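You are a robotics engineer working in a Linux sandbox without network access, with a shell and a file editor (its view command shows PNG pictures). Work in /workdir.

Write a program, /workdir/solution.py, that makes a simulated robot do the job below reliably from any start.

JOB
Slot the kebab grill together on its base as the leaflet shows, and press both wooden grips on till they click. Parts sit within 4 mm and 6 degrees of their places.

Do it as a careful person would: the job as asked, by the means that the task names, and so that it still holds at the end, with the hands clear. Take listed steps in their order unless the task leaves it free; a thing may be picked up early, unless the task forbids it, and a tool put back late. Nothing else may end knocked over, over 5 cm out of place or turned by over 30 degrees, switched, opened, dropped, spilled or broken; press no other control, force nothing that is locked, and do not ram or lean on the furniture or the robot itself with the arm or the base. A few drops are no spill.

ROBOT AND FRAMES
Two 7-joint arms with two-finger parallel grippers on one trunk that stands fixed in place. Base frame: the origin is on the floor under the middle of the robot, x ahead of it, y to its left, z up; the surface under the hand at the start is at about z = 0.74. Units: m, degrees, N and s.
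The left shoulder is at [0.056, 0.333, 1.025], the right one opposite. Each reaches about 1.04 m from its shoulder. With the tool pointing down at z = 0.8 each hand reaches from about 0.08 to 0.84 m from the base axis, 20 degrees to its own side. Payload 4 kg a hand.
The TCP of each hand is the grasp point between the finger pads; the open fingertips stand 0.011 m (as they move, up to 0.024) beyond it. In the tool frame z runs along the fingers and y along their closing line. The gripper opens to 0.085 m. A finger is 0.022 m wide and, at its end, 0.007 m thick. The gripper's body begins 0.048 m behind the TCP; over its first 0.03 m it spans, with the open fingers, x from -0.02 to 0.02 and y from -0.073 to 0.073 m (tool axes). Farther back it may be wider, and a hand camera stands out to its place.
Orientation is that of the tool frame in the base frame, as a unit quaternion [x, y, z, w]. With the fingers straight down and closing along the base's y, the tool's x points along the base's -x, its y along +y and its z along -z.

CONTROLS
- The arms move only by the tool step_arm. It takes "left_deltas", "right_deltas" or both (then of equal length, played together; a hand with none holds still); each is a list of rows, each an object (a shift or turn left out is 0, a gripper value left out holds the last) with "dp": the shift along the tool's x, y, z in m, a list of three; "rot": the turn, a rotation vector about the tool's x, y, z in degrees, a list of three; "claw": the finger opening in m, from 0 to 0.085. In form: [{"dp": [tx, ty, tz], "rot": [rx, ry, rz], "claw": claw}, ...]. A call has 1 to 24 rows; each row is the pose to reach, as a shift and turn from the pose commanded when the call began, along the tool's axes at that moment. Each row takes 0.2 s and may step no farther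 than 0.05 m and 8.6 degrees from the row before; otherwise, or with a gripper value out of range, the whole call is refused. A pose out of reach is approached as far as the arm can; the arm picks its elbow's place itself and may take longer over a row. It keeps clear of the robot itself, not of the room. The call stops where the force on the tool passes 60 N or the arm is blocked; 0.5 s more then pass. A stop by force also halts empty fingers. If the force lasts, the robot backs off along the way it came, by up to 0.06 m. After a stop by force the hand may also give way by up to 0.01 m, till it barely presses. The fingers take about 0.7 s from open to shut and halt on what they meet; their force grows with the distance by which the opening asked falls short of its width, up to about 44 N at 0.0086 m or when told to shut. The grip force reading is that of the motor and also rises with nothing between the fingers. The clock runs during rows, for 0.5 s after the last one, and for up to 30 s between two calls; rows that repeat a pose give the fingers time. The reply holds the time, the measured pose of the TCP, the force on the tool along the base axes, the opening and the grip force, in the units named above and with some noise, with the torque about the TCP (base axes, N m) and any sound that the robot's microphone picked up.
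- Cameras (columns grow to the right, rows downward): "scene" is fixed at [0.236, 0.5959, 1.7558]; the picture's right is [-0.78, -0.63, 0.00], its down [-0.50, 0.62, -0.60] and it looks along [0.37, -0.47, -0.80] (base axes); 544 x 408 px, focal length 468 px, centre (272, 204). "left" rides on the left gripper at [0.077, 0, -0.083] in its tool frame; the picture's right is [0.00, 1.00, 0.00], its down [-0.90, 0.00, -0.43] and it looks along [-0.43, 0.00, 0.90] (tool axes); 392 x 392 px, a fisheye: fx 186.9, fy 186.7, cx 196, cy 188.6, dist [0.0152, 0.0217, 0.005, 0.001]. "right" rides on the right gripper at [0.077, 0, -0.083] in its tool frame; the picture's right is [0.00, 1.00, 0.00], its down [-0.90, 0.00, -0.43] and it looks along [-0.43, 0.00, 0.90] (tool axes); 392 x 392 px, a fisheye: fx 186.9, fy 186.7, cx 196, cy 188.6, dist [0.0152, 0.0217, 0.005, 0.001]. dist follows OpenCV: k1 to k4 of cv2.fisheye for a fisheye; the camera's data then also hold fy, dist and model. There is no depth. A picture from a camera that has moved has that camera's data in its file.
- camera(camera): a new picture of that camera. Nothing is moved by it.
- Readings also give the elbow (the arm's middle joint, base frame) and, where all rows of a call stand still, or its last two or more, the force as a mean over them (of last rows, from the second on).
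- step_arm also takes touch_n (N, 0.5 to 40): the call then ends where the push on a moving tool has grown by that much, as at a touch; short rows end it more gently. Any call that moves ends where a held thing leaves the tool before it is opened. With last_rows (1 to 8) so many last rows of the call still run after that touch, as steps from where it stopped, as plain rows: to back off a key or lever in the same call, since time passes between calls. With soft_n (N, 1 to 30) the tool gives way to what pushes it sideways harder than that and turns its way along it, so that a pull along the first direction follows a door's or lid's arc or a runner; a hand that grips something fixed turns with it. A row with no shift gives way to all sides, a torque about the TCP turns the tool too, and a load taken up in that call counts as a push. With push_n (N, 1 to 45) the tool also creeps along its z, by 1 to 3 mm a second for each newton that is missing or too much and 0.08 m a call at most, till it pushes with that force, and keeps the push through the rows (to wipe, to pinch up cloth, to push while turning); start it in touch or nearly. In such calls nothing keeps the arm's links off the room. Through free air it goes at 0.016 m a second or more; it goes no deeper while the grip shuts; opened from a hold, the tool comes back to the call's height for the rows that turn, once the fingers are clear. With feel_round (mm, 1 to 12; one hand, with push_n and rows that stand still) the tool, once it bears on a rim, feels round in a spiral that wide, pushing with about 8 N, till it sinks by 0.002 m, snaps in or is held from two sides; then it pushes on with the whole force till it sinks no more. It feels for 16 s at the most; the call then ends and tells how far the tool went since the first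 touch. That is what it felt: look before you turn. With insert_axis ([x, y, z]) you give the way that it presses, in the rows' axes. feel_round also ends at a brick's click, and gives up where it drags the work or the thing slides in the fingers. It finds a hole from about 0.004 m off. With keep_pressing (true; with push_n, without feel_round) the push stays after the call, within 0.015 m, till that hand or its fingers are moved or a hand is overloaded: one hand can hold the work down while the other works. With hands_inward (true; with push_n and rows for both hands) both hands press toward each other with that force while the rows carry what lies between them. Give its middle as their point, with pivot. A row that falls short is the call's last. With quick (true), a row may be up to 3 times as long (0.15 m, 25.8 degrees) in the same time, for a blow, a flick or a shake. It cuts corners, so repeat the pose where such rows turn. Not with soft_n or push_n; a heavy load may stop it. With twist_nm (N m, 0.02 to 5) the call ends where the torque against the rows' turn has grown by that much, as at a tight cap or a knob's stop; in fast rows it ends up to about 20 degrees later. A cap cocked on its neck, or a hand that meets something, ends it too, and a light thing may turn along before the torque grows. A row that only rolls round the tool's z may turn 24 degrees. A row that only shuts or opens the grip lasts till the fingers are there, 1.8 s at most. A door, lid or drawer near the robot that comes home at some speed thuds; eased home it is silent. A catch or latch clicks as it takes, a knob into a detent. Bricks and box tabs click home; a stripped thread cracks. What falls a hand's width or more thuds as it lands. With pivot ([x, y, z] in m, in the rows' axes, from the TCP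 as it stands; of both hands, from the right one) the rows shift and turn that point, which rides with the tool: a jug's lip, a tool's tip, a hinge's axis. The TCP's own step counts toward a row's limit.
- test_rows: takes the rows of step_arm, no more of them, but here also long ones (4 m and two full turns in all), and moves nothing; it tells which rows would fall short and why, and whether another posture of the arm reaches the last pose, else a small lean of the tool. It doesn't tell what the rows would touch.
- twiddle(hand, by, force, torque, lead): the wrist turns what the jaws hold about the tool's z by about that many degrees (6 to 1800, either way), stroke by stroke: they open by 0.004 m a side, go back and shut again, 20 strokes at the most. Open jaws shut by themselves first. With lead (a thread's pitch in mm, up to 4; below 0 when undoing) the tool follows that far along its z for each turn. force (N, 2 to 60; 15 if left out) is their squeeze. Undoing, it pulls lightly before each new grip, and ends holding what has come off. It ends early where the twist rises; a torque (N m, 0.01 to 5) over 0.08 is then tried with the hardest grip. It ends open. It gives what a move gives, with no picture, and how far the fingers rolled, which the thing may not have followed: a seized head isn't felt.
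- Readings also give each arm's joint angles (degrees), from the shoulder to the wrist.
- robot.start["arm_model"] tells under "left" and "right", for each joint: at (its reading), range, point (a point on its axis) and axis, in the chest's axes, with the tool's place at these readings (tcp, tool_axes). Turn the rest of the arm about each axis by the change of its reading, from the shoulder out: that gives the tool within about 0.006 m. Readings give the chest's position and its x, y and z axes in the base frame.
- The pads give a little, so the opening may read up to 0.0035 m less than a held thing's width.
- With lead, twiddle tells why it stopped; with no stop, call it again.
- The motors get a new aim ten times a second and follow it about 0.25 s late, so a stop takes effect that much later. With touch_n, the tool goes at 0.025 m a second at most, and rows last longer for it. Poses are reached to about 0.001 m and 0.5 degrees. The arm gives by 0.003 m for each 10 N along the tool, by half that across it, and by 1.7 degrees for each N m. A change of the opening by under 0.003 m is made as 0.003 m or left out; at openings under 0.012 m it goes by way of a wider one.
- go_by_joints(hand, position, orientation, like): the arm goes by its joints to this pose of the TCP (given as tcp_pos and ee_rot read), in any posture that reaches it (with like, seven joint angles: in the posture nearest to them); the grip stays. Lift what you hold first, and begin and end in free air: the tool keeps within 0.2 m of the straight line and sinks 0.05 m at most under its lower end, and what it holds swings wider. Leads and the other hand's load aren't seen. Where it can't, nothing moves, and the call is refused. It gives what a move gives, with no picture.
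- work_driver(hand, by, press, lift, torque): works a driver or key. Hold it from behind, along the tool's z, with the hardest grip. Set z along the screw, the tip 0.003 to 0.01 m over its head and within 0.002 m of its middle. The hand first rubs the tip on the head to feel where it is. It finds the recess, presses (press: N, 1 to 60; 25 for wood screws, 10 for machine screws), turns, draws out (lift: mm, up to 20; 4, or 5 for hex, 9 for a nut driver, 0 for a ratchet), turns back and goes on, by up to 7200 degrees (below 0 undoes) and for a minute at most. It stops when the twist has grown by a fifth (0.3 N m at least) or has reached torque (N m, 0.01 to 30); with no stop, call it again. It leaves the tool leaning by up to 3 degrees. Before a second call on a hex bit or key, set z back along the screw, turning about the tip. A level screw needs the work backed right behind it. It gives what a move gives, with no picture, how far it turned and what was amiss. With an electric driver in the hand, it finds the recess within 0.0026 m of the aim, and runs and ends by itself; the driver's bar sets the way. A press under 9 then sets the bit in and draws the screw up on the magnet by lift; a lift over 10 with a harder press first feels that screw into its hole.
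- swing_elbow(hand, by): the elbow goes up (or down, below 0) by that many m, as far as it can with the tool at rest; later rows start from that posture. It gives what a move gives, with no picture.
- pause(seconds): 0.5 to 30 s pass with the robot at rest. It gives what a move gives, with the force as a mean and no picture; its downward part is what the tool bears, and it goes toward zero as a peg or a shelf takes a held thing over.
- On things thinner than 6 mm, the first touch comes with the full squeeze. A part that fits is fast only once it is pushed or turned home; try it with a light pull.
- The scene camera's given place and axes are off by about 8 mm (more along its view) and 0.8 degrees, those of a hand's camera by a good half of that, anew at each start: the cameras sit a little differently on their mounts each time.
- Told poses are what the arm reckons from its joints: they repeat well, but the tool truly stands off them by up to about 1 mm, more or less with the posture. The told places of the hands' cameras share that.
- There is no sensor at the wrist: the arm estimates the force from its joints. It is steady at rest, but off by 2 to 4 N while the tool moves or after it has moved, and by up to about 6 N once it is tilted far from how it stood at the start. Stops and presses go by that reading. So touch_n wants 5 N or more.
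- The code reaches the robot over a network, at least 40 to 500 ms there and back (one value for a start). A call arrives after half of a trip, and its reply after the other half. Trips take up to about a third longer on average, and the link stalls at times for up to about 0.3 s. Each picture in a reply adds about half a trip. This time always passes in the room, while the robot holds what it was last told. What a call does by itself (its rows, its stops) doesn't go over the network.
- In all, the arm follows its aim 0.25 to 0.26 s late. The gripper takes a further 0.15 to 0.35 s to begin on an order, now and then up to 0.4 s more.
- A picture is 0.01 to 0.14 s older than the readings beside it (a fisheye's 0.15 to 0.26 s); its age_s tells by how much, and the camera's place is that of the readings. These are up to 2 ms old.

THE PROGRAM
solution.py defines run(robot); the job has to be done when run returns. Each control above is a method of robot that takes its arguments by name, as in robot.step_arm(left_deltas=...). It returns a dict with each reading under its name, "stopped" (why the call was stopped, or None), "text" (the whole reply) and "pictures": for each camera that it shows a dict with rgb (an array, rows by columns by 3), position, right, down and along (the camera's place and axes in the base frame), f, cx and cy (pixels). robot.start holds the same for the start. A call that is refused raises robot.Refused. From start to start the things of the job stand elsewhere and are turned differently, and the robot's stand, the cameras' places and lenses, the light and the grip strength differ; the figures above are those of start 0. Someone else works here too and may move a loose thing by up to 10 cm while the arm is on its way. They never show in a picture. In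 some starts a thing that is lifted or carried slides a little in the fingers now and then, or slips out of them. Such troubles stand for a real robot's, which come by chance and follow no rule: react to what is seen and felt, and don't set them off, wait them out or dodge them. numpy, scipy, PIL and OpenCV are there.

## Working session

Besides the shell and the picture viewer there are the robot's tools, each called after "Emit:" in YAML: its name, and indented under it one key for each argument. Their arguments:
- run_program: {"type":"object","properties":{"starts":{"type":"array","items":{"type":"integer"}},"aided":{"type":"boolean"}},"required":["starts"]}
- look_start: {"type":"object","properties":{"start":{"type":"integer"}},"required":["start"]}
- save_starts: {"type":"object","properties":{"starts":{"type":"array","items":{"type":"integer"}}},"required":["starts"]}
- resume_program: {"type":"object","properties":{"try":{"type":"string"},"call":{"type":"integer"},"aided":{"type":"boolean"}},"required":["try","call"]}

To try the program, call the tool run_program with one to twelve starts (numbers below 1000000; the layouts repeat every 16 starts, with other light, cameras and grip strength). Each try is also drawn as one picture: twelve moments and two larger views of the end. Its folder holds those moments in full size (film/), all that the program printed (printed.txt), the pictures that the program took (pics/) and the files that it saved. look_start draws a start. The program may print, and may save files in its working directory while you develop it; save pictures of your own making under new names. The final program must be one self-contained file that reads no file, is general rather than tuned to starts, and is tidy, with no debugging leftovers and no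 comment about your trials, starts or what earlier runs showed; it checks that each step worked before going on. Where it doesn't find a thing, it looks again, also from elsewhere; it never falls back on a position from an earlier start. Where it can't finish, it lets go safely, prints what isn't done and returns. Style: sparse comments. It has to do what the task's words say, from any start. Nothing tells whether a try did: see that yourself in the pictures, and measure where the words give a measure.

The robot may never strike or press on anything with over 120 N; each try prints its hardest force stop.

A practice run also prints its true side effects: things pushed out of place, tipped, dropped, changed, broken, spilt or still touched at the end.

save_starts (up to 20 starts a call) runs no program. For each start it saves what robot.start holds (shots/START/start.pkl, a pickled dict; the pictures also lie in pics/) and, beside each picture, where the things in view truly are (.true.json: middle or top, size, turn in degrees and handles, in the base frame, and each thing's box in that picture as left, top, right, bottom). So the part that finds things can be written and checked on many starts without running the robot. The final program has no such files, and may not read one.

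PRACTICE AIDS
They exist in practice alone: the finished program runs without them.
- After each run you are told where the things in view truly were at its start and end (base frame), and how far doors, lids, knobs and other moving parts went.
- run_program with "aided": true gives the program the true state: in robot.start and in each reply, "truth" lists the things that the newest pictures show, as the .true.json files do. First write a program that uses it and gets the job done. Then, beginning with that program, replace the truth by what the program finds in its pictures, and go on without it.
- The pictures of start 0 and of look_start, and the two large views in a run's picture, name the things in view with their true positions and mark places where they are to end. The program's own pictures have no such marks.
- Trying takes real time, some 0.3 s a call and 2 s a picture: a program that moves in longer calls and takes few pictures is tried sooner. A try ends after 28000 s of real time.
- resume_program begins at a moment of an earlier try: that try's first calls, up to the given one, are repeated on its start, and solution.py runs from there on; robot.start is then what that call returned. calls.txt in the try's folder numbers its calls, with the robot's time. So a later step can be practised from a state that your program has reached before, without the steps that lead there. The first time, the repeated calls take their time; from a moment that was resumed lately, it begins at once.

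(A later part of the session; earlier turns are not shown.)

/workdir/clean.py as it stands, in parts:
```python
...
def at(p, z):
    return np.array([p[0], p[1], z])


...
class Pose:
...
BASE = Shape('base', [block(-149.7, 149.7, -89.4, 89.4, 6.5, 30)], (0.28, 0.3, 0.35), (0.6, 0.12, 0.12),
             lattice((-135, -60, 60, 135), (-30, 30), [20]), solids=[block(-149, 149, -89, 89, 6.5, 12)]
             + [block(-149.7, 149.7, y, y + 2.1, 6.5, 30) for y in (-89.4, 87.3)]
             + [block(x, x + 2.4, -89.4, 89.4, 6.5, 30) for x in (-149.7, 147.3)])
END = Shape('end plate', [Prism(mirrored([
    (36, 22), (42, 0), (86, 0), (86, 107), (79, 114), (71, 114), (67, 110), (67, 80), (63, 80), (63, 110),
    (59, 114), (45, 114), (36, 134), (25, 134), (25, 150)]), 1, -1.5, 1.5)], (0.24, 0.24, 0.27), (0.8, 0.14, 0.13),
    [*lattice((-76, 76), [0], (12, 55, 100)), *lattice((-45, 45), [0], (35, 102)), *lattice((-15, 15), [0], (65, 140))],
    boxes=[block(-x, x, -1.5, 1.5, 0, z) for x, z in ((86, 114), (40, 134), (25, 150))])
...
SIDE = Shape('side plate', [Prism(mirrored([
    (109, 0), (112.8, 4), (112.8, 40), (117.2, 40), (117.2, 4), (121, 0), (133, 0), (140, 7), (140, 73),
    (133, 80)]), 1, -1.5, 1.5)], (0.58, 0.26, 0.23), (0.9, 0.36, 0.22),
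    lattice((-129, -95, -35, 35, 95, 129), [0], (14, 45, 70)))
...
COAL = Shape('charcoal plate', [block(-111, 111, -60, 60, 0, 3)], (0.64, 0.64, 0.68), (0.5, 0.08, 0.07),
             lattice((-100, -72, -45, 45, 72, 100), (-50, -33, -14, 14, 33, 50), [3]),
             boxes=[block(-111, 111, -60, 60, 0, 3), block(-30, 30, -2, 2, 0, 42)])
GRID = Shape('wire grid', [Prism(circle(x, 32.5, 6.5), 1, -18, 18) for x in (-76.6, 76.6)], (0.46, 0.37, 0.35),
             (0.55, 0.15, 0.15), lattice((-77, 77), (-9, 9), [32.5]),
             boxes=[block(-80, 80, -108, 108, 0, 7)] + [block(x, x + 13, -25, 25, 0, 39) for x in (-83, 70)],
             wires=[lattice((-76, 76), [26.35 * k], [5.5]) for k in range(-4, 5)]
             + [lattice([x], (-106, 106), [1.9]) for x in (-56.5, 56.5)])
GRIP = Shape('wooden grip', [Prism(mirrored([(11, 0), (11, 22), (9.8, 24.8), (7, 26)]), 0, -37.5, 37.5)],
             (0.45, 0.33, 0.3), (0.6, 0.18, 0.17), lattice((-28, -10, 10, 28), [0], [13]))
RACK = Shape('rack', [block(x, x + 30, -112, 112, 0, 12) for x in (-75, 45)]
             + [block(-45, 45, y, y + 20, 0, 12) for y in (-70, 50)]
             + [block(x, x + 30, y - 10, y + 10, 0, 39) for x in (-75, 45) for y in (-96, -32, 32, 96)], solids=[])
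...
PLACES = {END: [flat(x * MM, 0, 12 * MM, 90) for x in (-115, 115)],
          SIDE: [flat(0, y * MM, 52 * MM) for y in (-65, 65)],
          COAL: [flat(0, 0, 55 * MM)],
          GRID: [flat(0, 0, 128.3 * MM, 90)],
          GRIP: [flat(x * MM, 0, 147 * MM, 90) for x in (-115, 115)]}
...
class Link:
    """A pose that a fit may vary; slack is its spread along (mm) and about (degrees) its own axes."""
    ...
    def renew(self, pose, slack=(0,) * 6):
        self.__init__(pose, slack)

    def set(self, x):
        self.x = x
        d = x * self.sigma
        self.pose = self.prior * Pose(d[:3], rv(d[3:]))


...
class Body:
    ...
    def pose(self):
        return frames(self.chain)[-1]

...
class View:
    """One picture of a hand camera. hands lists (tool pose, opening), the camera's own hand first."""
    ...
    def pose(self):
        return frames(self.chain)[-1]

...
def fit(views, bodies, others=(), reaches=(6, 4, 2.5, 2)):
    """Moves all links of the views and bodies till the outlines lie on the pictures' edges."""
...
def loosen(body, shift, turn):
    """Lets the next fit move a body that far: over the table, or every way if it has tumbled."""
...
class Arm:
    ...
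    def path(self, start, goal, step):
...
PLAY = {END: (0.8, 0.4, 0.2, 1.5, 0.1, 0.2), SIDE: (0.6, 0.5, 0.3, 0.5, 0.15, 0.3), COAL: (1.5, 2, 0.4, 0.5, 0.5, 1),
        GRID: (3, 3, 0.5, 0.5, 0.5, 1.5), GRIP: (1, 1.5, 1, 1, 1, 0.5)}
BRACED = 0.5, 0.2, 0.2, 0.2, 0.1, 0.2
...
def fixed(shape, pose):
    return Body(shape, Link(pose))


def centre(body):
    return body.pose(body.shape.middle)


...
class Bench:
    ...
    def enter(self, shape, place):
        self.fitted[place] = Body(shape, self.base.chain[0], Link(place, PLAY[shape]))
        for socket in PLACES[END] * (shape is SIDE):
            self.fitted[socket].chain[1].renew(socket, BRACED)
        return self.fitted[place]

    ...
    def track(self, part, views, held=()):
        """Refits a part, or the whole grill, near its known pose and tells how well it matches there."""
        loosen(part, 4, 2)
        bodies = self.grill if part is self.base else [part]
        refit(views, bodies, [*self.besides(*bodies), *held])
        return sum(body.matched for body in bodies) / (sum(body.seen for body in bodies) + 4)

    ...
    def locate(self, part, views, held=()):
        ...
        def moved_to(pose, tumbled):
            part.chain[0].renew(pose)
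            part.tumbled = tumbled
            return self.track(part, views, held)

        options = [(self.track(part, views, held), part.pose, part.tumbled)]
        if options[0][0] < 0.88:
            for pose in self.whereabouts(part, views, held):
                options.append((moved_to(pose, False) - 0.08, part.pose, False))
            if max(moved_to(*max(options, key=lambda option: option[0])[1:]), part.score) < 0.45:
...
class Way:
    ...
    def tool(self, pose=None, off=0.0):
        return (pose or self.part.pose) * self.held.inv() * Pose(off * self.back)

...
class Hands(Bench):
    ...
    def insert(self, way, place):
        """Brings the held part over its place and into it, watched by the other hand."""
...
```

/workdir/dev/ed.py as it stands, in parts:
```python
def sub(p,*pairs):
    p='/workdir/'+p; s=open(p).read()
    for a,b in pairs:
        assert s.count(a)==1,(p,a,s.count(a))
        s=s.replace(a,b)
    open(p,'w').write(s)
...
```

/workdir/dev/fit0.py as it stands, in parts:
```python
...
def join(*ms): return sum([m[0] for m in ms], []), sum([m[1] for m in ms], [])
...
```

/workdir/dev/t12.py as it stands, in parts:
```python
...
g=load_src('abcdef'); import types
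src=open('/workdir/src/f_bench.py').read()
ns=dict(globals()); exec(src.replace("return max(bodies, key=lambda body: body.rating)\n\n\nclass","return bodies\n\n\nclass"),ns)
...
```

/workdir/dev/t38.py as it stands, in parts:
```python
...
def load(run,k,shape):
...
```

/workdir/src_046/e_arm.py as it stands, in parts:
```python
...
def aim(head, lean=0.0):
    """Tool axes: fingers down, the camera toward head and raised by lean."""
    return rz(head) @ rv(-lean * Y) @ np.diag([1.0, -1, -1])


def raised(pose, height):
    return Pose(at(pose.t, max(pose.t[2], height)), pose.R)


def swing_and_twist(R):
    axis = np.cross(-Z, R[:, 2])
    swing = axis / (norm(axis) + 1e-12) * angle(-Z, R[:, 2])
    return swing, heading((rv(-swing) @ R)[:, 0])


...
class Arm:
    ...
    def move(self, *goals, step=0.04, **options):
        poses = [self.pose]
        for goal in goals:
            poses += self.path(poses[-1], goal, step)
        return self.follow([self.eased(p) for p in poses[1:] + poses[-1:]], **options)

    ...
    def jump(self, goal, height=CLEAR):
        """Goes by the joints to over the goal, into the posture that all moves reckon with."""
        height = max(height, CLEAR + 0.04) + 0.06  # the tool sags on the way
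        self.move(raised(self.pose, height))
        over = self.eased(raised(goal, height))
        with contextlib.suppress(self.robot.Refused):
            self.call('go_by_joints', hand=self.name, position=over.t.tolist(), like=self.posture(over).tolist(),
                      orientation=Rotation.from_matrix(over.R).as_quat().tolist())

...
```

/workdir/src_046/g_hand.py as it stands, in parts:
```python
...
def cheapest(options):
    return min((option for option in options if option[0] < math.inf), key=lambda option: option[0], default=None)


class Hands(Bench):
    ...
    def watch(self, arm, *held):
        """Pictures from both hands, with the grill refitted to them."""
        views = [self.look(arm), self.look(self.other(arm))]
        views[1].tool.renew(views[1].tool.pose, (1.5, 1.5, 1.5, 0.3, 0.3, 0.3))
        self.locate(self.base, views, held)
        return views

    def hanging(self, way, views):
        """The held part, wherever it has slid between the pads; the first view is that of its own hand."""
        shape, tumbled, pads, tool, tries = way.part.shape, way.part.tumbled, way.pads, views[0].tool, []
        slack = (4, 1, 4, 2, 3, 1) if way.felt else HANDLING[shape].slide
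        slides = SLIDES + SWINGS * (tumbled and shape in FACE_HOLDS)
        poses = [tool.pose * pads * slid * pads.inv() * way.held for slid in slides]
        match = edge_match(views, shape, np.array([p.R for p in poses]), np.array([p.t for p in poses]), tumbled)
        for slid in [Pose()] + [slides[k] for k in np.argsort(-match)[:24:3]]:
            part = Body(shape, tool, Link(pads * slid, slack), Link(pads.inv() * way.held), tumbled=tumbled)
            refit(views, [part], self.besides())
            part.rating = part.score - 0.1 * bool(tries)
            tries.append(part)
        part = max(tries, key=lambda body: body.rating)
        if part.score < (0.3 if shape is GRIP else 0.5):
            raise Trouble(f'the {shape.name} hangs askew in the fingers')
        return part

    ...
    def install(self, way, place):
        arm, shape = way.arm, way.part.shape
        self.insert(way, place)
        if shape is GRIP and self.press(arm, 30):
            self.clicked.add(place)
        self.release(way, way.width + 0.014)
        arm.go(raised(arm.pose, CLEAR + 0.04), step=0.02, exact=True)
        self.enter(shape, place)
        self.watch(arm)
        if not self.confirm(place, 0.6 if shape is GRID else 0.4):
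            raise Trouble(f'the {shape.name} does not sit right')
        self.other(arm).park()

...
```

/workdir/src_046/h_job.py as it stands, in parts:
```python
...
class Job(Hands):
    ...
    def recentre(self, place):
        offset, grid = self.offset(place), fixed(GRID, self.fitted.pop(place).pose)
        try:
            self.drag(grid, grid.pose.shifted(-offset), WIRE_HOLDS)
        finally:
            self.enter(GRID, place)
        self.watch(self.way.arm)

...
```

```bash
cd /workdir && python3 - <<'E'
import sys; sys.path.insert(0,'dev')
from ed import *
sub('src/f_bench.py',('''            part.tumbled = tumbled
            return self.track(part, views, held)

        options = [''','''            part.tumbled = tumbled
            for link, x in plays.items():
                link.set(x)
            return self.track(part, views, held)

        plays = {body.chain[1]: body.chain[1].x for body in self.fitted.values()}
        options = ['''))
E
./mk.sh; cat > dev/t44.py <<'E'
# grid offset from several starts, on watch pairs of runs
import sys,glob,pickle; sys.path.insert(0,'/workdir')
from clean import *
np.set_printoptions(suppress=True,linewidth=200,precision=1)
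SH={s.name:s for s in (BASE,END,SIDE,COAL,GRID,GRIP,RACK)}
def view(d,o):
    st=d['state']; P=lambda c:(Pose(st[c+'_tcp_pos'],Rotation.from_quat(st[c+'_ee_rot']).as_matrix()),float(st[c+'_finger_gap']))
    c=d['cam']; return View(d,Link(Pose(*d['mount'])),[P(c),P('left' if c=='right' else 'right')])
for run in sys.argv[1:]:
    S=pickle.load(open(f'/workdir/runs/{run}/shots.pkl','rb'))
    for k in range(9,len(S)-1):
        a,b=S[k],S[k+1]
        if a['tag']!=b['tag'] or a['cam']==b['cam']: continue
        B=[fixed(SH[n],Pose(t,R)) for n,t,R in a['bodies']]
        if not any(x.shape is GRID and x.pose.t[2]>0.85 for x in B): continue
        T={t['name']:t for t in (a['truth'] or [])+(b['truth'] or [])}
        if 'wire grid' not in T or 'grill base' not in T: continue
        true=(np.array(T['wire grid']['centre'])-T['grill base']['centre'])[:2]*1000
        out=[]
        for sx,sy in ((0,0),(-2,0),(2,0),(0,-2),(0,2)):
            V=[view(a,b),view(b,a)]; V[1].tool.renew(V[1].tool.pose,(1.5,1.5,1.5,.3,.3,.3))
            base=loosen(Body(BASE,Link(B[0].pose)),4,2)
            G=[base]+[Body(s,base.chain[0],Link(p,BRACED if s is END else PLAY[s])) for s in(END,SIDE,COAL,GRID) for p in PLACES[s]]
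            G[-1].chain[1].set(np.array([sx,sy,0,0,0,0.]))
            fit(V,G,[x for x in B if x.shape is GRIP])
            e=(centre(G[-1])-(base.pose*PLACES[GRID][0])(GRID.middle))[:2]*1000-true
            out.append((G[-1].score,norm(e)))
        print(run,k,'true',true,' '.join('%.2f:%.1f'%o for o in out),'BEST %.1f'%max(out)[1],flush=True)
E
export OMP_NUM_THREADS=1; (python3 dev/t44.py 046_start{48,49,50,51,52,53} > /tmp/a.txt 2>&1 &  python3 dev/t44.py 046_start{54,55,56,57,58,59} > /tmp/b.txt 2>&1; wait); cat /tmp/a.txt /tmp/b.txt
```

```text
1783 clean.py
046_start48 68 true [0. 1.] 0.87:1.0 0.87:1.0 0.59:7.4 0.87:1.0 0.87:1.0 BEST 1.0
046_start48 76 true [0. 1.] 0.79:1.7 0.64:2.7 0.66:5.4 0.78:1.7 0.78:1.7 BEST 1.7
046_start48 78 true [0. 1.] 0.78:1.8 0.61:1.9 0.69:5.4 0.72:1.8 0.78:1.7 BEST 1.8
046_start48 80 true [0. 1.] 0.77:1.4 0.77:1.1 0.84:2.0 0.78:1.4 0.78:1.4 BEST 2.0
046_start48 91 true [0. 1.] 0.81:0.7 0.81:0.7 0.57:5.3 0.81:0.7 0.81:0.7 BEST 0.7
046_start48 93 true [0. 1.] 0.77:0.8 0.58:3.1 0.66:1.1 0.78:0.8 0.78:0.8 BEST 0.8
046_start48 95 true [0. 1.] 0.85:0.9 0.84:0.9 0.58:2.1 0.84:0.9 0.85:0.9 BEST 0.9
046_start49 114 true [1. 0.] 0.81:0.8 0.80:0.8 0.65:3.9 0.80:0.8 0.81:0.8 BEST 0.8
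046_start49 122 true [1. 0.] 0.83:0.3 0.83:0.3 0.67:7.9 0.83:0.3 0.83:0.3 BEST 0.3
046_start49 124 true [1. 0.] 0.84:0.3 0.85:0.3 0.69:7.8 0.85:0.3 0.84:0.3 BEST 0.3
046_start49 126 true [1. 0.] 0.87:0.2 0.86:0.2 0.68:6.9 0.86:0.2 0.86:0.2 BEST 0.2
046_start49 134 true [1. 0.] 0.78:2.2 0.76:2.1 0.59:6.3 0.76:2.0 0.79:2.2 BEST 2.2
046_start49 136 true [1. 0.] 0.76:1.6 0.76:1.5 0.60:8.1 0.76:1.6 0.74:1.5 BEST 1.6
046_start49 138 true [1. 0.] 0.76:1.8 0.67:3.3 0.56:7.1 0.76:1.7 0.77:1.8 BEST 1.8
046_start49 140 true [1. 1.] 0.77:2.6 0.66:3.8 0.64:7.6 0.66:2.5 0.71:2.8 BEST 2.6
046_start49 142 true [1. 0.] 0.84:2.1 0.85:2.1 0.57:7.6 0.86:2.0 0.86:2.1 BEST 2.1
046_start50 60 true [0. 1.] 0.88:1.3 0.87:1.3 0.62:4.4 0.87:1.3 0.86:1.3 BEST 1.3
046_start50 68 true [0. 1.] 0.83:0.7 0.83:0.6 0.64:4.9 0.84:0.7 0.85:0.7 BEST 0.7
046_start50 70 true [0. 1.] 0.86:0.9 0.86:0.9 0.66:4.6 0.83:0.9 0.82:0.9 BEST 0.9
046_start50 72 true [0. 1.] 0.85:1.0 0.84:1.0 0.64:5.4 0.87:1.0 0.86:1.0 BEST 1.0
046_start50 80 true [0. 1.] 0.74:1.7 0.68:1.7 0.62:4.8 0.74:1.6 0.73:1.6 BEST 1.6
046_start50 82 true [0. 1.] 0.75:1.7 0.60:1.6 0.77:1.7 0.75:1.7 0.75:1.8 BEST 1.7
046_start50 84 true [0. 1.] 0.72:1.7 0.60:3.3 0.72:1.7 0.72:1.7 0.72:1.7 BEST 1.7
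046_start50 86 true [0. 1.] 0.79:1.4 0.61:3.8 0.78:1.4 0.77:1.4 0.79:1.5 BEST 1.4
046_start50 88 true [0. 1.] 0.78:1.5 0.62:5.5 0.78:1.6 0.79:1.5 0.76:1.6 BEST 1.5
046_start50 90 true [0. 1.] 0.83:1.1 0.83:1.1 0.83:1.1 0.83:1.1 0.83:1.1 BEST 1.1
046_start51 59 true [0. 2.] 0.84:1.1 0.84:1.1 0.89:1.1 0.84:1.1 0.84:1.1 BEST 1.1
046_start51 67 true [0. 2.] 0.82:0.6 0.81:0.6 0.71:4.9 0.81:0.6 0.82:0.6 BEST 0.6
046_start51 69 true [0. 2.] 0.81:0.2 0.81:0.2 0.73:4.9 0.81:0.2 0.78:0.2 BEST 0.2
046_start51 71 true [0. 2.] 0.83:0.6 0.84:0.6 0.72:5.4 0.83:0.6 0.84:0.7 BEST 0.6
046_start51 81 true [0. 2.] 0.78:2.2 0.60:1.8 0.60:5.5 0.78:2.2 0.77:2.2 BEST 2.2
046_start51 83 true [0. 2.] 0.74:2.1 0.60:3.8 0.74:2.0 0.74:2.1 0.74:2.1 BEST 2.1
046_start51 85 true [0. 2.] 0.77:2.6 0.58:4.7 0.58:5.1 0.75:2.6 0.75:2.6 BEST 2.6
046_start51 87 true [0. 2.] 0.78:1.8 0.79:1.8 0.78:1.8 0.80:1.8 0.79:1.8 BEST 1.8
046_start52 78 true [0. 0.] 0.88:1.1 0.88:1.1 0.62:4.2 0.88:1.1 0.88:1.1 BEST 1.1
046_start52 86 true [0. 0.] 0.71:1.8 0.71:2.0 0.64:5.5 0.73:1.9 0.71:1.8 BEST 1.9
046_start52 88 true [0. 0.] 0.71:1.2 0.68:3.1 0.68:4.7 0.55:0.5 0.70:1.2 BEST 1.2
046_start52 90 true [0. 0.] 0.85:1.1 0.84:1.1 0.64:5.6 0.84:1.1 0.85:1.2 BEST 1.2
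046_start52 106 true [0. 0.] 0.79:0.2 0.65:5.8 0.56:1.7 0.78:0.2 0.78:0.2 BEST 0.2
046_start52 108 true [0. 0.] 0.77:0.6 0.61:4.7 0.59:3.6 0.76:0.5 0.75:0.6 BEST 0.6
046_start52 110 true [0. 0.] 0.84:0.4 0.82:0.4 0.58:3.6 0.83:0.4 0.83:0.4 BEST 0.4
046_start53 54 true [1. 1.] 0.86:1.4 0.86:1.4 0.85:1.5 0.86:1.4 0.85:1.5 BEST 1.4
046_start53 69 true [1. 1.] 0.82:0.7 0.82:0.7 0.66:5.3 0.84:0.7 0.82:0.7 BEST 0.7
046_start53 71 true [1. 1.] 0.78:0.8 0.82:0.7 0.61:7.2 0.79:0.8 0.77:0.9 BEST 0.7
046_start53 73 true [1. 1.] 0.87:1.0 0.85:1.0 0.69:6.6 0.87:1.0 0.87:1.0 BEST 1.0
046_start53 83 true [1. 1.] 0.82:0.4 0.81:0.4 0.65:5.2 0.75:0.2 0.80:0.5 BEST 0.4
046_start53 85 true [1. 1.] 0.81:0.1 0.64:4.1 0.67:5.0 0.81:0.1 0.83:0.2 BEST 0.2
046_start53 87 true [1. 1.] 0.85:0.6 0.87:0.6 0.65:5.5 0.85:0.6 0.85:0.7 BEST 0.6
046_start54 69 true [0. 1.] 0.84:1.0 0.84:1.0 0.61:0.8 0.85:1.0 0.85:1.0 BEST 1.0
046_start54 77 true [0. 1.] 0.80:0.8 0.80:0.8 0.69:5.7 0.80:0.8 0.81:0.8 BEST 0.8
046_start54 79 true [0. 1.] 0.80:1.0 0.80:1.0 0.66:5.7 0.80:1.0 0.79:1.0 BEST 1.0
046_start54 81 true [0. 1.] 0.85:0.7 0.85:0.7 0.69:5.7 0.85:0.7 0.85:0.7 BEST 0.7
046_start54 86 true [ 5. -2.] 0.81:1.7 0.81:1.7 0.64:13.0 0.33:6.4 0.81:1.7 BEST 1.7
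046_start54 91 true [ 0. -1.] 0.87:1.3 0.65:4.1 0.64:6.0 0.87:1.3 0.87:1.3 BEST 1.3
046_start54 99 true [ 0. -1.] 0.83:0.9 0.71:1.5 0.66:0.5 0.83:1.0 0.83:1.0 BEST 1.0
046_start54 101 true [ 0. -1.] 0.82:0.8 0.73:1.6 0.59:4.8 0.81:0.9 0.81:0.9 BEST 0.8
046_start54 103 true [ 0. -1.] 0.81:1.4 0.81:1.4 0.83:1.4 0.82:1.4 0.81:1.4 BEST 1.4
046_start55 54 true [1. 1.] 0.86:1.9 0.84:1.9 0.86:1.9 0.86:1.9 0.85:1.9 BEST 1.9
046_start55 64 true [1. 1.] 0.86:1.4 0.85:1.4 0.66:4.8 0.86:1.4 0.86:1.4 BEST 1.4
046_start55 66 true [1. 1.] 0.83:1.3 0.85:1.3 0.62:5.5 0.84:1.2 0.82:1.3 BEST 1.3
046_start55 68 true [1. 1.] 0.88:1.5 0.87:1.5 0.68:4.3 0.87:1.5 0.89:1.5 BEST 1.5
046_start55 76 true [1. 1.] 0.78:2.9 0.57:4.4 0.77:3.0 0.74:3.0 0.78:2.9 BEST 2.9
046_start55 78 true [1. 1.] 0.79:2.0 0.53:3.3 0.61:5.3 0.63:1.4 0.79:2.0 BEST 2.0
046_start55 80 true [1. 1.] 0.84:2.4 0.78:2.4 0.54:2.5 0.85:2.4 0.83:2.4 BEST 2.4
046_start56 57 true [-1.  1.] 0.87:1.4 0.87:1.4 0.87:1.4 0.87:1.4 0.87:1.4 BEST 1.4
046_start56 67 true [-1.  1.] 0.77:2.5 0.77:2.5 0.67:6.5 0.77:2.5 0.77:2.5 BEST 2.5
046_start56 69 true [-1.  1.] 0.77:2.2 0.67:4.2 0.74:5.0 0.71:1.7 0.78:2.1 BEST 2.1
046_start56 71 true [-1.  1.] 0.82:2.0 0.80:1.9 0.68:4.8 0.83:2.0 0.82:2.0 BEST 2.0
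046_start56 82 true [-1.  1.] 0.84:1.3 0.82:1.3 0.57:4.1 0.83:1.3 0.80:1.3 BEST 1.3
046_start56 84 true [-1.  2.] 0.84:2.0 0.84:2.0 0.62:7.9 0.84:2.0 0.84:2.0 BEST 2.0
046_start56 86 true [-1.  1.] 0.87:1.7 0.87:1.7 0.63:6.2 0.86:1.6 0.87:1.7 BEST 1.7
046_start57 72 true [0. 0.] 0.85:0.0 0.84:0.0 0.82:0.1 0.84:0.0 0.84:0.0 BEST 0.0
046_start57 92 true [0. 0.] 0.84:0.3 0.84:0.3 0.83:0.3 0.84:0.3 0.84:0.3 BEST 0.3
046_start57 94 true [0. 0.] 0.83:0.4 0.83:0.3 0.58:4.1 0.83:0.3 0.81:0.3 BEST 0.3
046_start57 96 true [0. 0.] 0.88:0.4 0.88:0.4 0.88:0.3 0.88:0.4 0.88:0.4 BEST 0.4
046_start57 106 true [0. 0.] 0.81:0.5 0.81:0.4 0.67:4.4 0.73:0.9 0.81:0.5 BEST 0.5
046_start57 108 true [0. 0.] 0.79:0.8 0.65:4.1 0.70:4.8 0.73:0.9 0.79:0.8 BEST 0.8
046_start57 110 true [0. 0.] 0.84:1.2 0.61:4.3 0.67:4.5 0.84:1.1 0.84:1.0 BEST 1.2
046_start58 84 true [0. 1.] 0.86:1.2 0.82:1.2 0.84:1.3 0.84:1.2 0.82:1.3 BEST 1.2
046_start58 92 true [0. 1.] 0.82:0.4 0.82:0.4 0.65:5.0 0.82:0.4 0.82:0.4 BEST 0.4
046_start58 94 true [0. 1.] 0.82:0.8 0.81:0.7 0.67:9.0 0.82:0.8 0.73:0.6 BEST 0.8
046_start58 96 true [0. 1.] 0.86:0.3 0.88:0.3 0.64:8.5 0.85:0.3 0.85:0.2 BEST 0.3
046_start58 113 true [0. 1.] 0.72:1.7 0.66:5.0 0.62:4.7 0.76:1.5 0.71:1.7 BEST 1.5
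046_start58 115 true [0. 0.] 0.78:0.7 0.69:4.5 0.60:3.7 0.65:0.3 0.79:0.7 BEST 0.7
046_start58 117 true [0. 1.] 0.87:1.7 0.68:1.8 0.54:4.9 0.87:1.7 0.87:1.7 BEST 1.7
046_start59 54 true [ 1. -1.] 0.84:0.7 0.85:0.7 0.83:0.8 0.85:0.7 0.85:0.8 BEST 0.7
046_start59 62 true [ 1. -1.] 0.78:1.0 0.78:0.9 0.62:5.6 0.77:1.0 0.77:1.0 BEST 0.9
046_start59 64 true [ 1. -1.] 0.74:0.7 0.74:0.7 0.61:7.7 0.74:0.6 0.74:0.6 BEST 0.6
046_start59 66 true [ 1. -1.] 0.81:0.7 0.81:0.7 0.68:7.6 0.81:0.7 0.81:0.7 BEST 0.7
046_start59 76 true [ 1. -1.] 0.73:1.2 0.61:3.6 0.73:1.2 0.71:1.2 0.74:1.2 BEST 1.2
046_start59 78 true [ 1. -1.] 0.75:2.1 0.62:2.8 0.64:9.4 0.72:2.1 0.75:2.0 BEST 2.1
046_start59 80 true [ 1. -1.] 0.75:2.3 0.63:3.5 0.65:10.6 0.70:2.1 0.73:2.3 BEST 2.3
046_start59 82 true [ 1. -1.] 0.76:1.7 0.69:1.4 0.77:1.6 0.74:1.5 0.77:1.6 BEST 1.6
```

```bash
cd /workdir && python3 - <<'E'
import sys; sys.path.insert(0,'dev')
from ed import *
sub('src/g_hand.py',('''    def hanging(self, way, views):''','''    def inspect(self, arm):
        """The grid's wires are easily mistaken for the plates' edges, so its fit is begun from several sides."""
        def fit_from(x):
            grid.chain[1].set(x)
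            self.track(self.base, views)
            return -grid.score, grid.chain[1].x

        views = self.watch(arm)
        for grid in (part for part in self.grill if part.shape is GRID):
            fit_from(cheapest([fit_from(k * np.eye(6)[0]) for k in (0, -2, 2)])[1])

    def hanging(self, way, views):'''),
('''        self.enter(shape, place)
        self.watch(arm)
''','''        self.enter(shape, place)
        self.inspect(arm)
'''))
sub('src/h_job.py',('''            self.enter(GRID, place)
        self.watch(self.way.arm)''','''            self.enter(GRID, place)
        self.inspect(self.way.arm)'''))
E
./mk.sh; for s in 49 53; do grep -n "SHORT" runs/046_start$s/log.txt | cut -c1-330; done; grep -n -B12 -A12 "does not sit right" runs/046_start52/log.txt | cut -c1-250 | head -70
```

```text
1794 clean.py
98: 640.8      * SHORT left from [0.4724 0.2011 1.0194] to [0.4724 0.2011 1.2451] [-0.2  -0.26 -0.95] at [0.4734 0.2016 1.221 ] [-0.2  -0.26 -0.94] off 0.3 7 [-11.  30. -41.  42.   1. 118.  61.] [  6.  28.   0.  36. -20. 125.  71.]
151: 863.1     * SHORT right from [ 0.4673 -0.1952  0.7981] to [ 0.4673 -0.1952  1.03  ] [ 0.78 -0.46 -0.43] at [ 0.4679 -0.1957  0.8583] [ 0.78 -0.45 -0.43] off 0.3 7 [ 102.   70.   65.  132.   57.    7. -150.] [  59.   20.    0.  125.   75.   69. -143.]
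211:1146.0     * SHORT right from [ 0.4675 -0.1958  0.7979] to [ 0.4675 -0.1958  1.03  ] [ 0.78 -0.45 -0.42] at [ 0.4674 -0.1962  0.8583] [ 0.78 -0.45 -0.42] off 0.2 7 [ 102.   71.   65.  132.   58.    7. -151.] [  59.   20.    0.  126.   76.   69. -142.]
215-1258.8   gauge #86 off [  3.2  -0.6 -25.5] [ 0.17 -0.28 -0.14] slid [-0.8 -0.1 -0.9] [0.1 0.6 0.1] wood 0.58/63 base 0.94/110 end  0.67/65 end  0.62/91 side 0.73/151 side 0.68/143 char 0.64/103 wire 0.73/189 err [ 0.4 -2.  -0. ] t0/0
216-1275.6   steps True 44.5:0.1 36.3:-0.8 196.3:-0.5 192.7:0.3 191.6:0.0 189.3:-0.7 186.8:-0.1 185.6:0.6 183.3:-0.6 180.9:0.4 178.9:-0.7 177.5:0.6 175.9:2.0 seat 175.0 F [ 1.6 -1.5  2. ]
217-1275.6   track [88, 89] base[0.526 0.031 0.759] y177 base 0.91/155 end  0.50/50 end  0.48/121 side 0.78/154 side 0.66/140 char 0.50/90 wire 0.71/178 err [ 0.9 -0.4  0.7] t0/0 play [ 1.2  0.2 -0.   0.1 -0.3 -0.1] [-0.2  1.1  0.5 -0.1 -0.4 -0.7]
218-1275.6   track [88, 89] base[ 0.572 -0.103  0.758] y177 base 0.15/96 end  0.27/44 end  0.11/76 side 0.42/146 side 0.29/24 char 0.40/36 wire 0.26/92 err [  46.7 -133.6    0.3] t0/0 play [-0.5  0.1  0.1  0.1  0.2  0.1] [ 0.6 -1.5 -0.  -0.1  0.2 -0.
219-1275.6   track [88, 89] base[0.577 0.027 0.758] y178 base 0.40/125 end  0.43/33 end  0.16/113 side 0.38/120 side 0.48/121 char 0.48/71 wire 0.61/135 err [52.4 -4.   0.3] t0/0 play [ 1.3 -1.1  0.   0.  -0.4  0.7] [ 4.   3.7  0.  -0.  -0.2 -0.8]
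220-1275.6   track [88, 89] base[0.526 0.03  0.759] y177 base 0.92/152 end  0.44/60 end  0.43/125 side 0.44/159 side 0.67/140 char 0.55/116 wire 0.75/174 err [ 0.9 -0.6  0.9] t0/1 play [-2.8  0.   0.3 -0.1  0.7  0.3] [-0.2  1.2 -0.1 -0.1 -0.3 -0.3]
221-1279.9      * right [0.411  0.0369 0.9147] F [-0.3 -3.8 10.3] gap 0.0218 ['heard: snap'] [ 35.  35. -18.  85.  11.  61.  32.]
222-1280.9   steps True 175.8:4.8 175.7:8.4 174.7:10.3 174.7:4.8
223-1285.9   track [90, 91] base[0.526 0.031 0.759] y177 base 0.96/121 end  0.68/109 end  0.51/79 side 0.67/154 side 0.73/151 char 0.79/64 wire 0.85/178 wood 0.63/100 err [ 0.6 -0.1  0.8] t0/0 play [-0.1  1.   0.1 -0.  -0.3 -0.4] [-0.2  0.1  0.9  0.2
224-1285.9   track [90, 91] base[0.526 0.031 0.758] y177 base 0.96/120 end  0.69/108 end  0.54/77 side 0.67/152 side 0.72/152 char 0.79/64 wire 0.84/175 wood 0.57/107 err [ 0.7 -0.5  0.3] t0/0 play [ 0.2  1.1  0.2 -0.1 -0.2 -0.5] [0.1 0.1 1.  0.1 0.2
225-1285.9   track [90, 91] base[0.533 0.16  0.758] y177 base 0.26/110 end  0.24/42 end  0.31/64 side 0.08/55 side 0.61/190 char 0.10/93 wire 0.16/161 wood 0.15/87 err [  7.6 129.3   0.1] t0/0 play [-1.4  0.8  0.1 -0.1 -0.1  1.1] [-0.5 -1.4 -1.7 -0.1
226-1285.9   track [90, 91] base[0.525 0.031 0.759] y177 base 0.96/121 end  0.68/110 end  0.55/87 side 0.65/154 side 0.72/151 char 0.70/94 wire 0.81/184 wood 0.50/118 err [ 0.4 -0.3  0.7] t0/0 play [-0.1  1.3  0.  -0.1 -0.3 -0.5] [ 0.8 -3.5  2.9  1. 
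227:1285.9   TROUBLE in install the wooden grip does not sit right
228:1285.9  SETBACK Trouble('the wooden grip does not sit right') [('grill base', [0.525, 0.031, 0.758], 177.0, 0), (' end plate', [0.41, 0.037, 0.827], 177.0, 0), (' end plate', [0.64, 0.025, 0.827], 177.0, 0), ('side plate', [0.528, 0.096, 0.832], 
229-1285.9  >let_go
230-1400.2  tour 92
231-1400.2  >review  
232-1400.2   track [92, 93, 94] base[0.525 0.031 0.758] y177 base 0.95/349 end  0.64/325 end  0.43/93 side 0.71/453 side 0.68/458 char 0.72/295 wire 0.80/538 err [-0.2 -0.5  0.3] t0/0 play [ 1.7  0.5  0.2 -0.4  0.1 -0. ] [-0.  -1.1  0.1  0.2  0.3 -0.
233-1400.2   track [92, 93, 94] base[0.525 0.03  0.758] y177 base 0.95/346 end  0.65/327 end  0.42/91 side 0.71/452 side 0.68/452 char 0.70/304 wire 0.80/539 err [-0.1 -0.6  0.1] t0/0 play [ 2.   0.6  0.2 -0.4  0.2  0. ] [ 0.1 -1.   0.2  0.1  0.4 -0.
234-1400.2   track [92, 93, 94] base[0.531 0.159 0.758] y178 base 0.34/243 end  0.17/311 end  0.11/147 side 0.07/602 side 0.58/335 char 0.10/327 wire 0.15/546 err [  5.8 127.6   0. ] t0/0 play [ 0.4  8.  -0.1  0.  -0.1 -1.2] [ 2.7 -0.8 -0.1  0.   0.3
235-1400.2   track [92, 93, 94] base[0.525 0.03  0.758] y177 base 0.95/348 end  0.65/327 end  0.43/92 side 0.70/467 side 0.70/435 char 0.69/297 wire 0.81/522 err [-0.1 -0.6  0.1] t0/0 play [ 2.   0.6  0.2 -0.4  0.2  0.1] [ 0.  -1.1  0.1  0.2  0.5 -0.
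236-1400.2   track [92, 93, 94] wood[ 0.502 -0.249  0.752] y125 wood 0.97/139 err [ 0.7 -1.3  0.5] t90/90
237-1400.2   track [92, 93, 94] base[0.525 0.03  0.758] y177 base 0.95/323 end  0.64/197 end  0.44/92 side 0.72/432 side 0.68/439 char 0.73/296 wire 0.80/515 wood 0.23/244 err [-0.3 -0.6 -0. ] t0/0 play [ 0.1 -0.9  0.2  0.2  0.4 -0.1] [ 0.5 -3.  -1.7
238-1400.2   track [92, 93, 94] base[0.525 0.03  0.758] y177 base 0.95/346 end  0.64/327 end  0.43/86 side 0.71/450 side 0.69/452 char 0.71/304 wire 0.81/534 wood 0.70/23 err [-0.1 -0.6 -0.1] t0/0 play [ 0.1 -1.1  0.2  0.2  0.4 -0.1] [ 0.1 -0.7  0.2 
239-1400.2     base[0.525 0.03  0.758] y177 0.95 err [-0.1 -0.6 -0.1] t0/0
240-1400.2     end [0.64  0.025 0.826] y-93 0.64 err [-0.  -0.1 -0.6] t0/0
```

```bash
cd /workdir && python3 - <<'E'
import sys; sys.path.insert(0,'dev')
from ed import *
sub('src/e_arm.py',('''        self.move(raised(self.pose, height))
        over =''','''        if not self.move(raised(self.pose, height)) and self.pose.t[2] < height - 0.06:
            self.move(Pose(at(self.pose.t, height), aim(swing_and_twist(self.pose.R)[1])))
        over ='''))
E
cat dev/drop.py; for r in runs/03[3-4]_* runs/046_*; do echo "$r $(grep -c . $r/log.txt) | $(awk '/<take (left|right)/{part=$4; t=$1; n++} /left the tool/{printf "%s#%d+%.0fs z%s; ", substr(part,1,4), n, $1-t, $6}' $r/log.txt) $(grep -o 'VERDICT [A-Z]*' $r/log.txt)"; done
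```

```text
# builds a practice solution.py that lets parts fall on purpose: drop.py "{'end plate':1,...}" stop_after_fitted seed
import sys,os
os.system('cd /workdir && ./mk.sh')
open('/workdir/solution.py','a').write(f'''

_TO_DROP, _STOP, _SEED = {sys.argv[1]}, {sys.argv[2]}, {sys.argv[3]}
_carry = Hands.carry
def _dropping_carry(j, way, goal, height=None):
    shape, arm = way.part.shape, way.arm
    if 'rng' not in _S: _S['rng'] = np.random.default_rng(_SEED + int(np.asarray(j.robot.start['pictures']['scene']['rgb']).sum()))
    rng = _S['rng']
    if way.part in j.loose and not way.part.tumbled and _TO_DROP.get(shape.name, 0) > 0 and (
            height is None and (_TO_DROP[shape.name] >= len(j.vacant(shape)) or rng.random() < 0.5) or height and rng.random() < 0.3):
        _TO_DROP[shape.name] -= 1
        follow = arm.follow
        def cut(poses, *a, **k):
            if len(poses) < 6: return follow(poses, *a, **k)
            del arm.follow
            n = int(rng.uniform(0.35, 0.95) * len(poses)); start = arm.pose
            rows = [{{'dp': d.t.tolist(), 'rot': rotvec(d.R).tolist()}} for d in (start.inv() * p for p in poses[:n])]
            if n > 24: follow(poses[:n - 10]); start = arm.pose; rows = [{{'dp': d.t.tolist(), 'rot': rotvec(d.R).tolist()}} for d in (start.inv() * p for p in poses[n - 10:n])]
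            rows[-3 if len(rows) > 2 else 0]['claw'] = min(way.width + 0.015, 0.085)
            arm.call('step_arm', **{{arm.name + '_deltas': rows}}); arm.call('pause', seconds=1); arm.claw(max(way.width - 0.009, 0)); L('DROP', shape.name, arm.pose.t)
            raise Trouble('dropped on purpose')
        arm.follow = cut
    try: return _carry(j, way, goal, height)
    finally: arm.__dict__.pop('follow', None)
Hands.carry = _dropping_carry
_step2 = Job.step
def _limited(j):
    if len(j.fitted) >= _STOP: L('ENOUGH'); raise Enough('enough')
    _step2(j)
Job.step = _limited
_w3 = Job.work
def _few(j, attempt):
    if j.setbacks > 4: L('GIVEUP'); raise Enough('giveup')
    _w3(j, attempt)
Job.work = _few
''')
runs/033_start32 181 |  VERDICT OK
runs/033_start33 141 |  VERDICT OK
runs/033_start34 155 |  VERDICT OK
runs/033_start35 158 |  VERDICT OK
runs/033_start36 135 |  VERDICT OK
runs/033_start37 149 |  VERDICT OK
runs/033_start38 258 | wood#12+4s z-0.149; wood#14+5s z0.9782]; wood#15+2s z0.7947];  VERDICT OK
runs/033_start39 761 | wire#6+6s z-0.1843;  VERDICT BAD
runs/033_start40 147 |  VERDICT OK
runs/033_start41 239 | side#6+3s z0.9643];  VERDICT OK
runs/033_start42 148 |  VERDICT OK
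runs/033_start43 145 |  VERDICT OK
runs/034_start0 268 |  VERDICT BAD
runs/034_start1 162 |  VERDICT BAD
runs/034_start10 201 |  VERDICT BAD
runs/034_start11 242 | side#5+4s z0.9935]; side#6+4s z0.9952]; side#7+4s z0.9764];  VERDICT BAD
runs/034_start13 194 |  VERDICT BAD
runs/034_start2 262 | end#3+4s z1.0657]; end#4+4s z0.8069];  VERDICT BAD
runs/034_start3 216 |  VERDICT BAD
runs/034_start4 177 |  VERDICT BAD
runs/034_start5 161 |  VERDICT BAD
runs/034_start6 198 |  VERDICT BAD
runs/034_start7 569 |  VERDICT BAD
runs/034_start8 254 | side#4+3s z0.9794]; side#7+7s z1.0341];  VERDICT BAD
runs/046_start48 259 |  VERDICT OK
runs/046_start49 399 | side#3+5s z0.9955]; side#4+46s z-0.0188; side#6+4s z0.9947]; side#7+5s z0.9964]; wire#10+5s z-0.1724;  VERDICT OK
runs/046_start50 237 |  VERDICT OK
runs/046_start51 231 |  VERDICT OK
runs/046_start52 288 | side#3+4s z0.9955]; side#5+4s z0.9953];  VERDICT OK
runs/046_start53 236 |  VERDICT OK
runs/046_start54 285 |  VERDICT OK
runs/046_start55 211 |  VERDICT OK
runs/046_start56 228 |  VERDICT OK
runs/046_start57 302 | char#6+3s z-0.3105; wood#9+2s z0.7922];  VERDICT OK
runs/046_start58 328 | end#1+4s z1.0515]; end#2+4s z1.034; char#7+4s z-0.3347;  VERDICT OK
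runs/046_start59 211 |  VERDICT OK
```

```bash
cd /workdir && sed -n 1,75p runs/046_start58/log.txt | cut -c1-260; python3 - <<'E'
import json,glob
f=glob.glob('/workdir/shots/0/pics/*scene.true.json')[0]
T=json.load(open(f))
print(json.dumps(T)[:3000])
E
```

```text
 127.2  tour 0
 127.2  >survey 
 127.2     base[0.529 0.019 0.757] y89 0.95 err [ 0.3 -1.6 -0.9] t0/0
 127.2     side[0.453 0.34  0.792] y90 0.83 err [-1.1  0.2 -0.3] t0/1
 127.2     side[0.517 0.34  0.793] y90 0.82 err [-0.5 -0.3  0.8] t0/0
 127.2     end [0.646 0.341 0.827] y90 0.84 err [0.3 0.7 0. ] t0/0
 127.2     end [0.582 0.34  0.827] y90 0.69 err [-0.1  0.5  0. ] t0/0
 127.2     wire[ 0.626 -0.339  0.759] y0 0.73 err [ 0.1 -1.3  0.1] t0/0
 127.2     char[ 0.447 -0.334  0.762] y93 0.99 err [-0.1 -1.2  0.6] t0/0
 127.2     wood[0.706 0.111 0.751] y141 0.98 err [ 1.5 -0.3  0.2] t90/90
 127.2     wood[0.378 0.071 0.751] y45 0.94 err [-1.  -1.7  0.1] t90/90
 169.3   track [8] end [0.647 0.34  0.827] y90 end  0.85/109 err [ 0.6 -0.3  0.1] t0/0
 169.3   track [8] end [0.647 0.34  0.827] y90 end  0.85/109 err [ 0.6 -0.3  0.1] t0/0
 169.3   track [8] end [0.647 0.34  0.827] y90 end  0.85/109 err [ 0.6 -0.3  0.1] t0/0
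 175.8   track [9] end [0.645 0.34  0.827] y90 end  0.77/92 err [-0.6 -0.4  0.2] t0/1
 175.8   track [8, 9] end [0.646 0.34  0.827] y90 end  0.82/199 err [-0.1 -0.2  0.1] t0/1
 187.1  <take left end [0.646 0.34  0.827] y90 w3  lean1 c0.0 gap 0.0029 force 21.8 span 0.613 [  0.  45.   3.  68.  -2.  67. -88.]
 187.1  >install left end [0.646 0.34  0.827] y90 w3  lean1 c0.0 P[-0.115  0.     0.012] y90
 190.8     * left [0.6468 0.3396 1.0515] F [-0.7  1.3  1.3] gap 0.0 ['stopped in row 6 (left hand): the held thing left the tool; the commanded pose is now the measured one'] [  0.  41.   2.  46.  -1.  94. -89.]
 190.8   TROUBLE in install the part slipped out of the fingers
 190.8  SETBACK Trouble('the part slipped out of the fingers') [('grill base', [0.529, 0.021, 0.758], 89.0, 0), (' end plate', [0.582, 0.34, 0.827], 0.0, 0), (' end plate', [0.646, 0.342, 0.827], 0.0, 0), ('side plate', [0.454, 0.34, 0.792], -90.0, 0), ('side 
 190.8  >let_go
 301.8  tour 10
 301.8  >review  
 301.8   track [10, 11, 12] base[0.53  0.02  0.757] y89 base 0.98/823 err [ 0.7 -1.4 -1.1] t0/0 play
 301.8   track [10, 11, 12] side[0.454 0.339 0.791] y90 side 0.76/478 err [ 0.  -1.2 -0.5] t0/0
 301.8   track [10, 11, 12] side[0.518 0.339 0.793] y90 side 0.82/515 err [-0.4 -0.6  1. ] t0/0
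 301.8   track [10, 11, 12] end [0.582 0.34  0.827] y90 end  0.70/283 err [0.3 0.1 0.1] t0/0
 301.8   track [10, 11, 12] wire[ 0.626 -0.338  0.759] y-0 wire 0.79/395 err [ 0.3 -0.3  0. ] t0/0
 301.8   track [10, 11, 12] char[ 0.447 -0.333  0.762] y93 char 0.99/440 err [ 0.1 -0.4  0.9] t0/0
 301.8   track [10, 11, 12] wood[0.706 0.11  0.751] y141 wood 0.98/166 err [ 1.5 -0.5  0.4] t90/90
 301.8   track [10, 11, 12] wood[0.379 0.071 0.751] y45 wood 0.96/93 err [-0.4 -2.   0.2] t90/90
 301.8   track [10, 11, 12] base[0.53  0.02  0.757] y89 base 0.98/737 end  0.15/391 err [ 0.6 -1.4 -1.3] t0/0 play [ 1.6 -0.3 -0.   2.   0.   0. ]
 301.8   track [10, 11, 12] base[0.53  0.02  0.757] y89 base 0.98/726 end  0.14/395 err [ 0.5 -1.4 -1.4] t0/0 play [ 1.   0.   0.   2.   0.  -0.1]
 301.8    find end plate ('end [0.647 0.342 0.827] y90', '0.87', 'err [ 0.6 -0.2  0. ] t0/0')
 301.8   fallen end plate ('end [0.647 0.342 0.827] y90', '0.87', False, 'err [ 0.6 -0.2  0. ] t0/0')
 301.8     base[0.53  0.02  0.757] y89 0.98 err [ 0.5 -1.4 -1.4] t0/0
 301.8     side[0.454 0.339 0.791] y90 0.76 err [ 0.  -1.2 -0.5] t0/0
 301.8     side[0.518 0.339 0.793] y90 0.82 err [-0.4 -0.6  1. ] t0/0
 301.8     end [0.582 0.34  0.827] y90 0.70 err [0.3 0.1 0.1] t0/0
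 301.8     wire[ 0.626 -0.338  0.759] y-0 0.79 err [ 0.3 -0.3  0. ] t0/0
 301.8     char[ 0.447 -0.333  0.762] y93 0.99 err [ 0.1 -0.4  0.9] t0/0
 301.8     wood[0.706 0.11  0.751] y141 0.98 err [ 1.5 -0.5  0.4] t90/90
 301.8     wood[0.379 0.071 0.751] y45 0.96 err [-0.4 -2.   0.2] t90/90
 301.8     end [0.647 0.342 0.827] y90 0.87 err [ 0.6 -0.2  0. ] t0/0
 317.9   track [18] end [0.583 0.339 0.827] y90 end  0.79/81 err [ 0.7 -0.6  0.2] t0/0
 317.9   track [18] end [0.583 0.339 0.827] y90 end  0.79/81 err [ 0.7 -0.6  0.2] t0/1
 317.9   track [18] end [0.583 0.339 0.827] y90 end  0.78/82 err [ 0.7 -0.7  0.3] t0/1
 325.4   track [19] end [0.582 0.339 0.827] y90 end  0.81/90 err [-0.4 -0.7  0.3] t0/0
 325.4   track [18, 19] end [0.582 0.339 0.827] y90 end  0.80/171 err [ 0.  -0.5  0.4] t0/0
 338.0  <take left end [0.582 0.339 0.827] y90 w3  lean0 c0.0 gap 0.0029 force 21.5 span 0.552 [  0.  37.   2.  84.  -1.  59. -88.]
 338.0  >install left end [0.582 0.339 0.827] y90 w3  lean0 c0.0 P[-0.115  0.     0.012] y90
 341.5     * left [0.5822 0.3397 1.034 ] F [-0.2  1.1  1.8] gap 0.0 ['stopped in row 5 (left hand): the held thing left the tool; the commanded pose is now the measured one'] [ -0.  30.   1.  68.  -0.  82. -88.]
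 341.5   TROUBLE in install the part slipped out of the fingers
 341.5  SETBACK Trouble('the part slipped out of the fingers') [('grill base', [0.529, 0.021, 0.758], 89.0, 0), (' end plate', [0.58, 0.282, 0.815], 0.0, 3), (' end plate', [0.646, 0.342, 0.827], 0.0, 0), ('side plate', [0.454, 0.34, 0.792], -90.0, 0), ('side 
 341.5  >let_go
 462.4  tour 20
 462.4  >review  
 462.4   track [20, 21, 22] base[0.529 0.02  0.757] y89 base 0.96/761 err [-0.1 -1.4 -1.4] t0/0 play
 462.4   track [20, 21, 22] side[0.453 0.34  0.791] y90 side 0.81/329 err [-1.2 -0.5 -0.5] t0/1
 462.4   track [20, 21, 22] side[0.517 0.339 0.793] y90 side 0.82/366 err [-0.6 -0.5  1.1] t0/1
 462.4   track [20, 21, 22] wire[ 0.626 -0.338  0.759] y0 wire 0.78/507 err [ 0.3 -0.4 -0.3] t0/1
 462.4   track [20, 21, 22] char[ 0.447 -0.333  0.762] y93 char 0.99/480 err [ 0.4 -0.3  1.1] t0/1
 462.4   track [20, 21, 22] wood[0.706 0.111 0.751] y141 wood 0.96/164 err [ 0.9 -0.5  0.5] t90/90
 462.4   track [20, 21, 22] wood[0.378 0.071 0.751] y44 wood 0.91/102 err [-0.6 -2.3  0.3] t90/90
 462.4   track [20, 21, 22] base[0.529 0.02  0.756] y89 base 0.95/655 end  0.16/370 err [-0.1 -1.1 -1.5] t0/0 play [-1.3 -0.1 -0.   1.5 -0.  -0. ]
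 462.4   track [20, 21, 22] base[0.529 0.02  0.757] y89 base 0.95/622 end  0.16/406 err [-0.1 -1.4 -1.5] t0/0 play [-0.6 -0.1  0.   0.8  0.   0.1]
 462.4    find end plate ('end [0.646 0.342 0.827] y90', '0.81', 'err [-0.2  0.5 -0.1] t0/0')
 462.4   fallen end plate ('end [0.646 0.342 0.827] y90', '0.81', False, 'err [-0.2  0.5 -0.1] t0/0')
 462.4    find end plate ('end [0.578 0.282 0.826] y91', '0.60', 'err [-1.8 -0.2 11.3] t3/2')
 462.4   fallen end plate ('end [0.579 0.282 0.815] y91', '0.80', True, 'err [-0.6  0.1 -0. ] t3/2')
 462.4     base[0.529 0.02  0.757] y89 0.95 err [-0.1 -1.4 -1.5] t0/0
 462.4     side[0.453 0.34  0.791] y90 0.81 err [-1.2 -0.5 -0.5] t0/1
 462.4     side[0.517 0.339 0.793] y90 0.82 err [-0.6 -0.5  1.1] t0/1
 462.4     wire[ 0.626 -0.338  0.759] y0 0.78 err [ 0.3 -0.4 -0.3] t0/1
{"time_s": 0.0, "things": [{"name": "grill base", "centre": [0.721, 0.007, 0.758], "size": [0.3, 0.18, 0.036], "yaw": 177.0, "tilt": 0, "foot_top_z": [0.74, 0.776], "box": [207, 159, 334, 263]}, {"name": "grill end plate", "centre": [0.682, 0.34, 0.827], "size": [0.022, 0.172, 0.15], "yaw": 0.0, "tilt": 0, "foot_top_z": [0.752, 0.902], "box": [156, 255, 218, 331]}, {"name": "grill end plate", "centre": [0.746, 0.34, 0.827], "size": [0.022, 0.172, 0.15], "yaw": 0.0, "tilt": 0, "foot_top_z": [0.752, 0.902], "box": [135, 240, 199, 314]}, {"name": "grill side plate", "centre": [0.554, 0.34, 0.792], "size": [0.28, 0.003, 0.08], "yaw": -90.0, "tilt": 0, "foot_top_z": [0.752, 0.832], "box": [183, 278, 273, 387]}, {"name": "grill side plate", "centre": [0.618, 0.34, 0.792], "size": [0.28, 0.003, 0.08], "yaw": -90.0, "tilt": 0, "foot_top_z": [0.752, 0.832], "box": [160, 263, 252, 367]}, {"name": "charcoal plate", "centre": [0.571, -0.324, 0.761], "size": [0.222, 0.12, 0.042],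 "yaw": 73.0, "tilt": 0, "foot_top_z": [0.74, 0.782], "box": [338, 141, 422, 197]}, {"name": "wire grid", "centre": [0.78, -0.256, 0.759], "size": [0.216, 0.166, 0.039], "yaw": 90.0, "tilt": 0, "foot_top_z": [0.74, 0.779], "box": [268, 118, 349, 180]}, {"name": "wooden grip", "centre": [0.494, 0.004, 0.751], "size": [0.022, 0.076, 0.026], "yaw": 159.0, "tilt": 90, "foot_top_z": [0.74, 0.762], "box": [324, 242, 355, 265]}, {"name": "wooden grip", "centre": [0.505, -0.113, 0.751], "size": [0.022, 0.076, 0.026], "yaw": 96.0, "tilt": 90, "foot_top_z": [0.74, 0.762], "box": [346, 210, 376, 233]}]}
```

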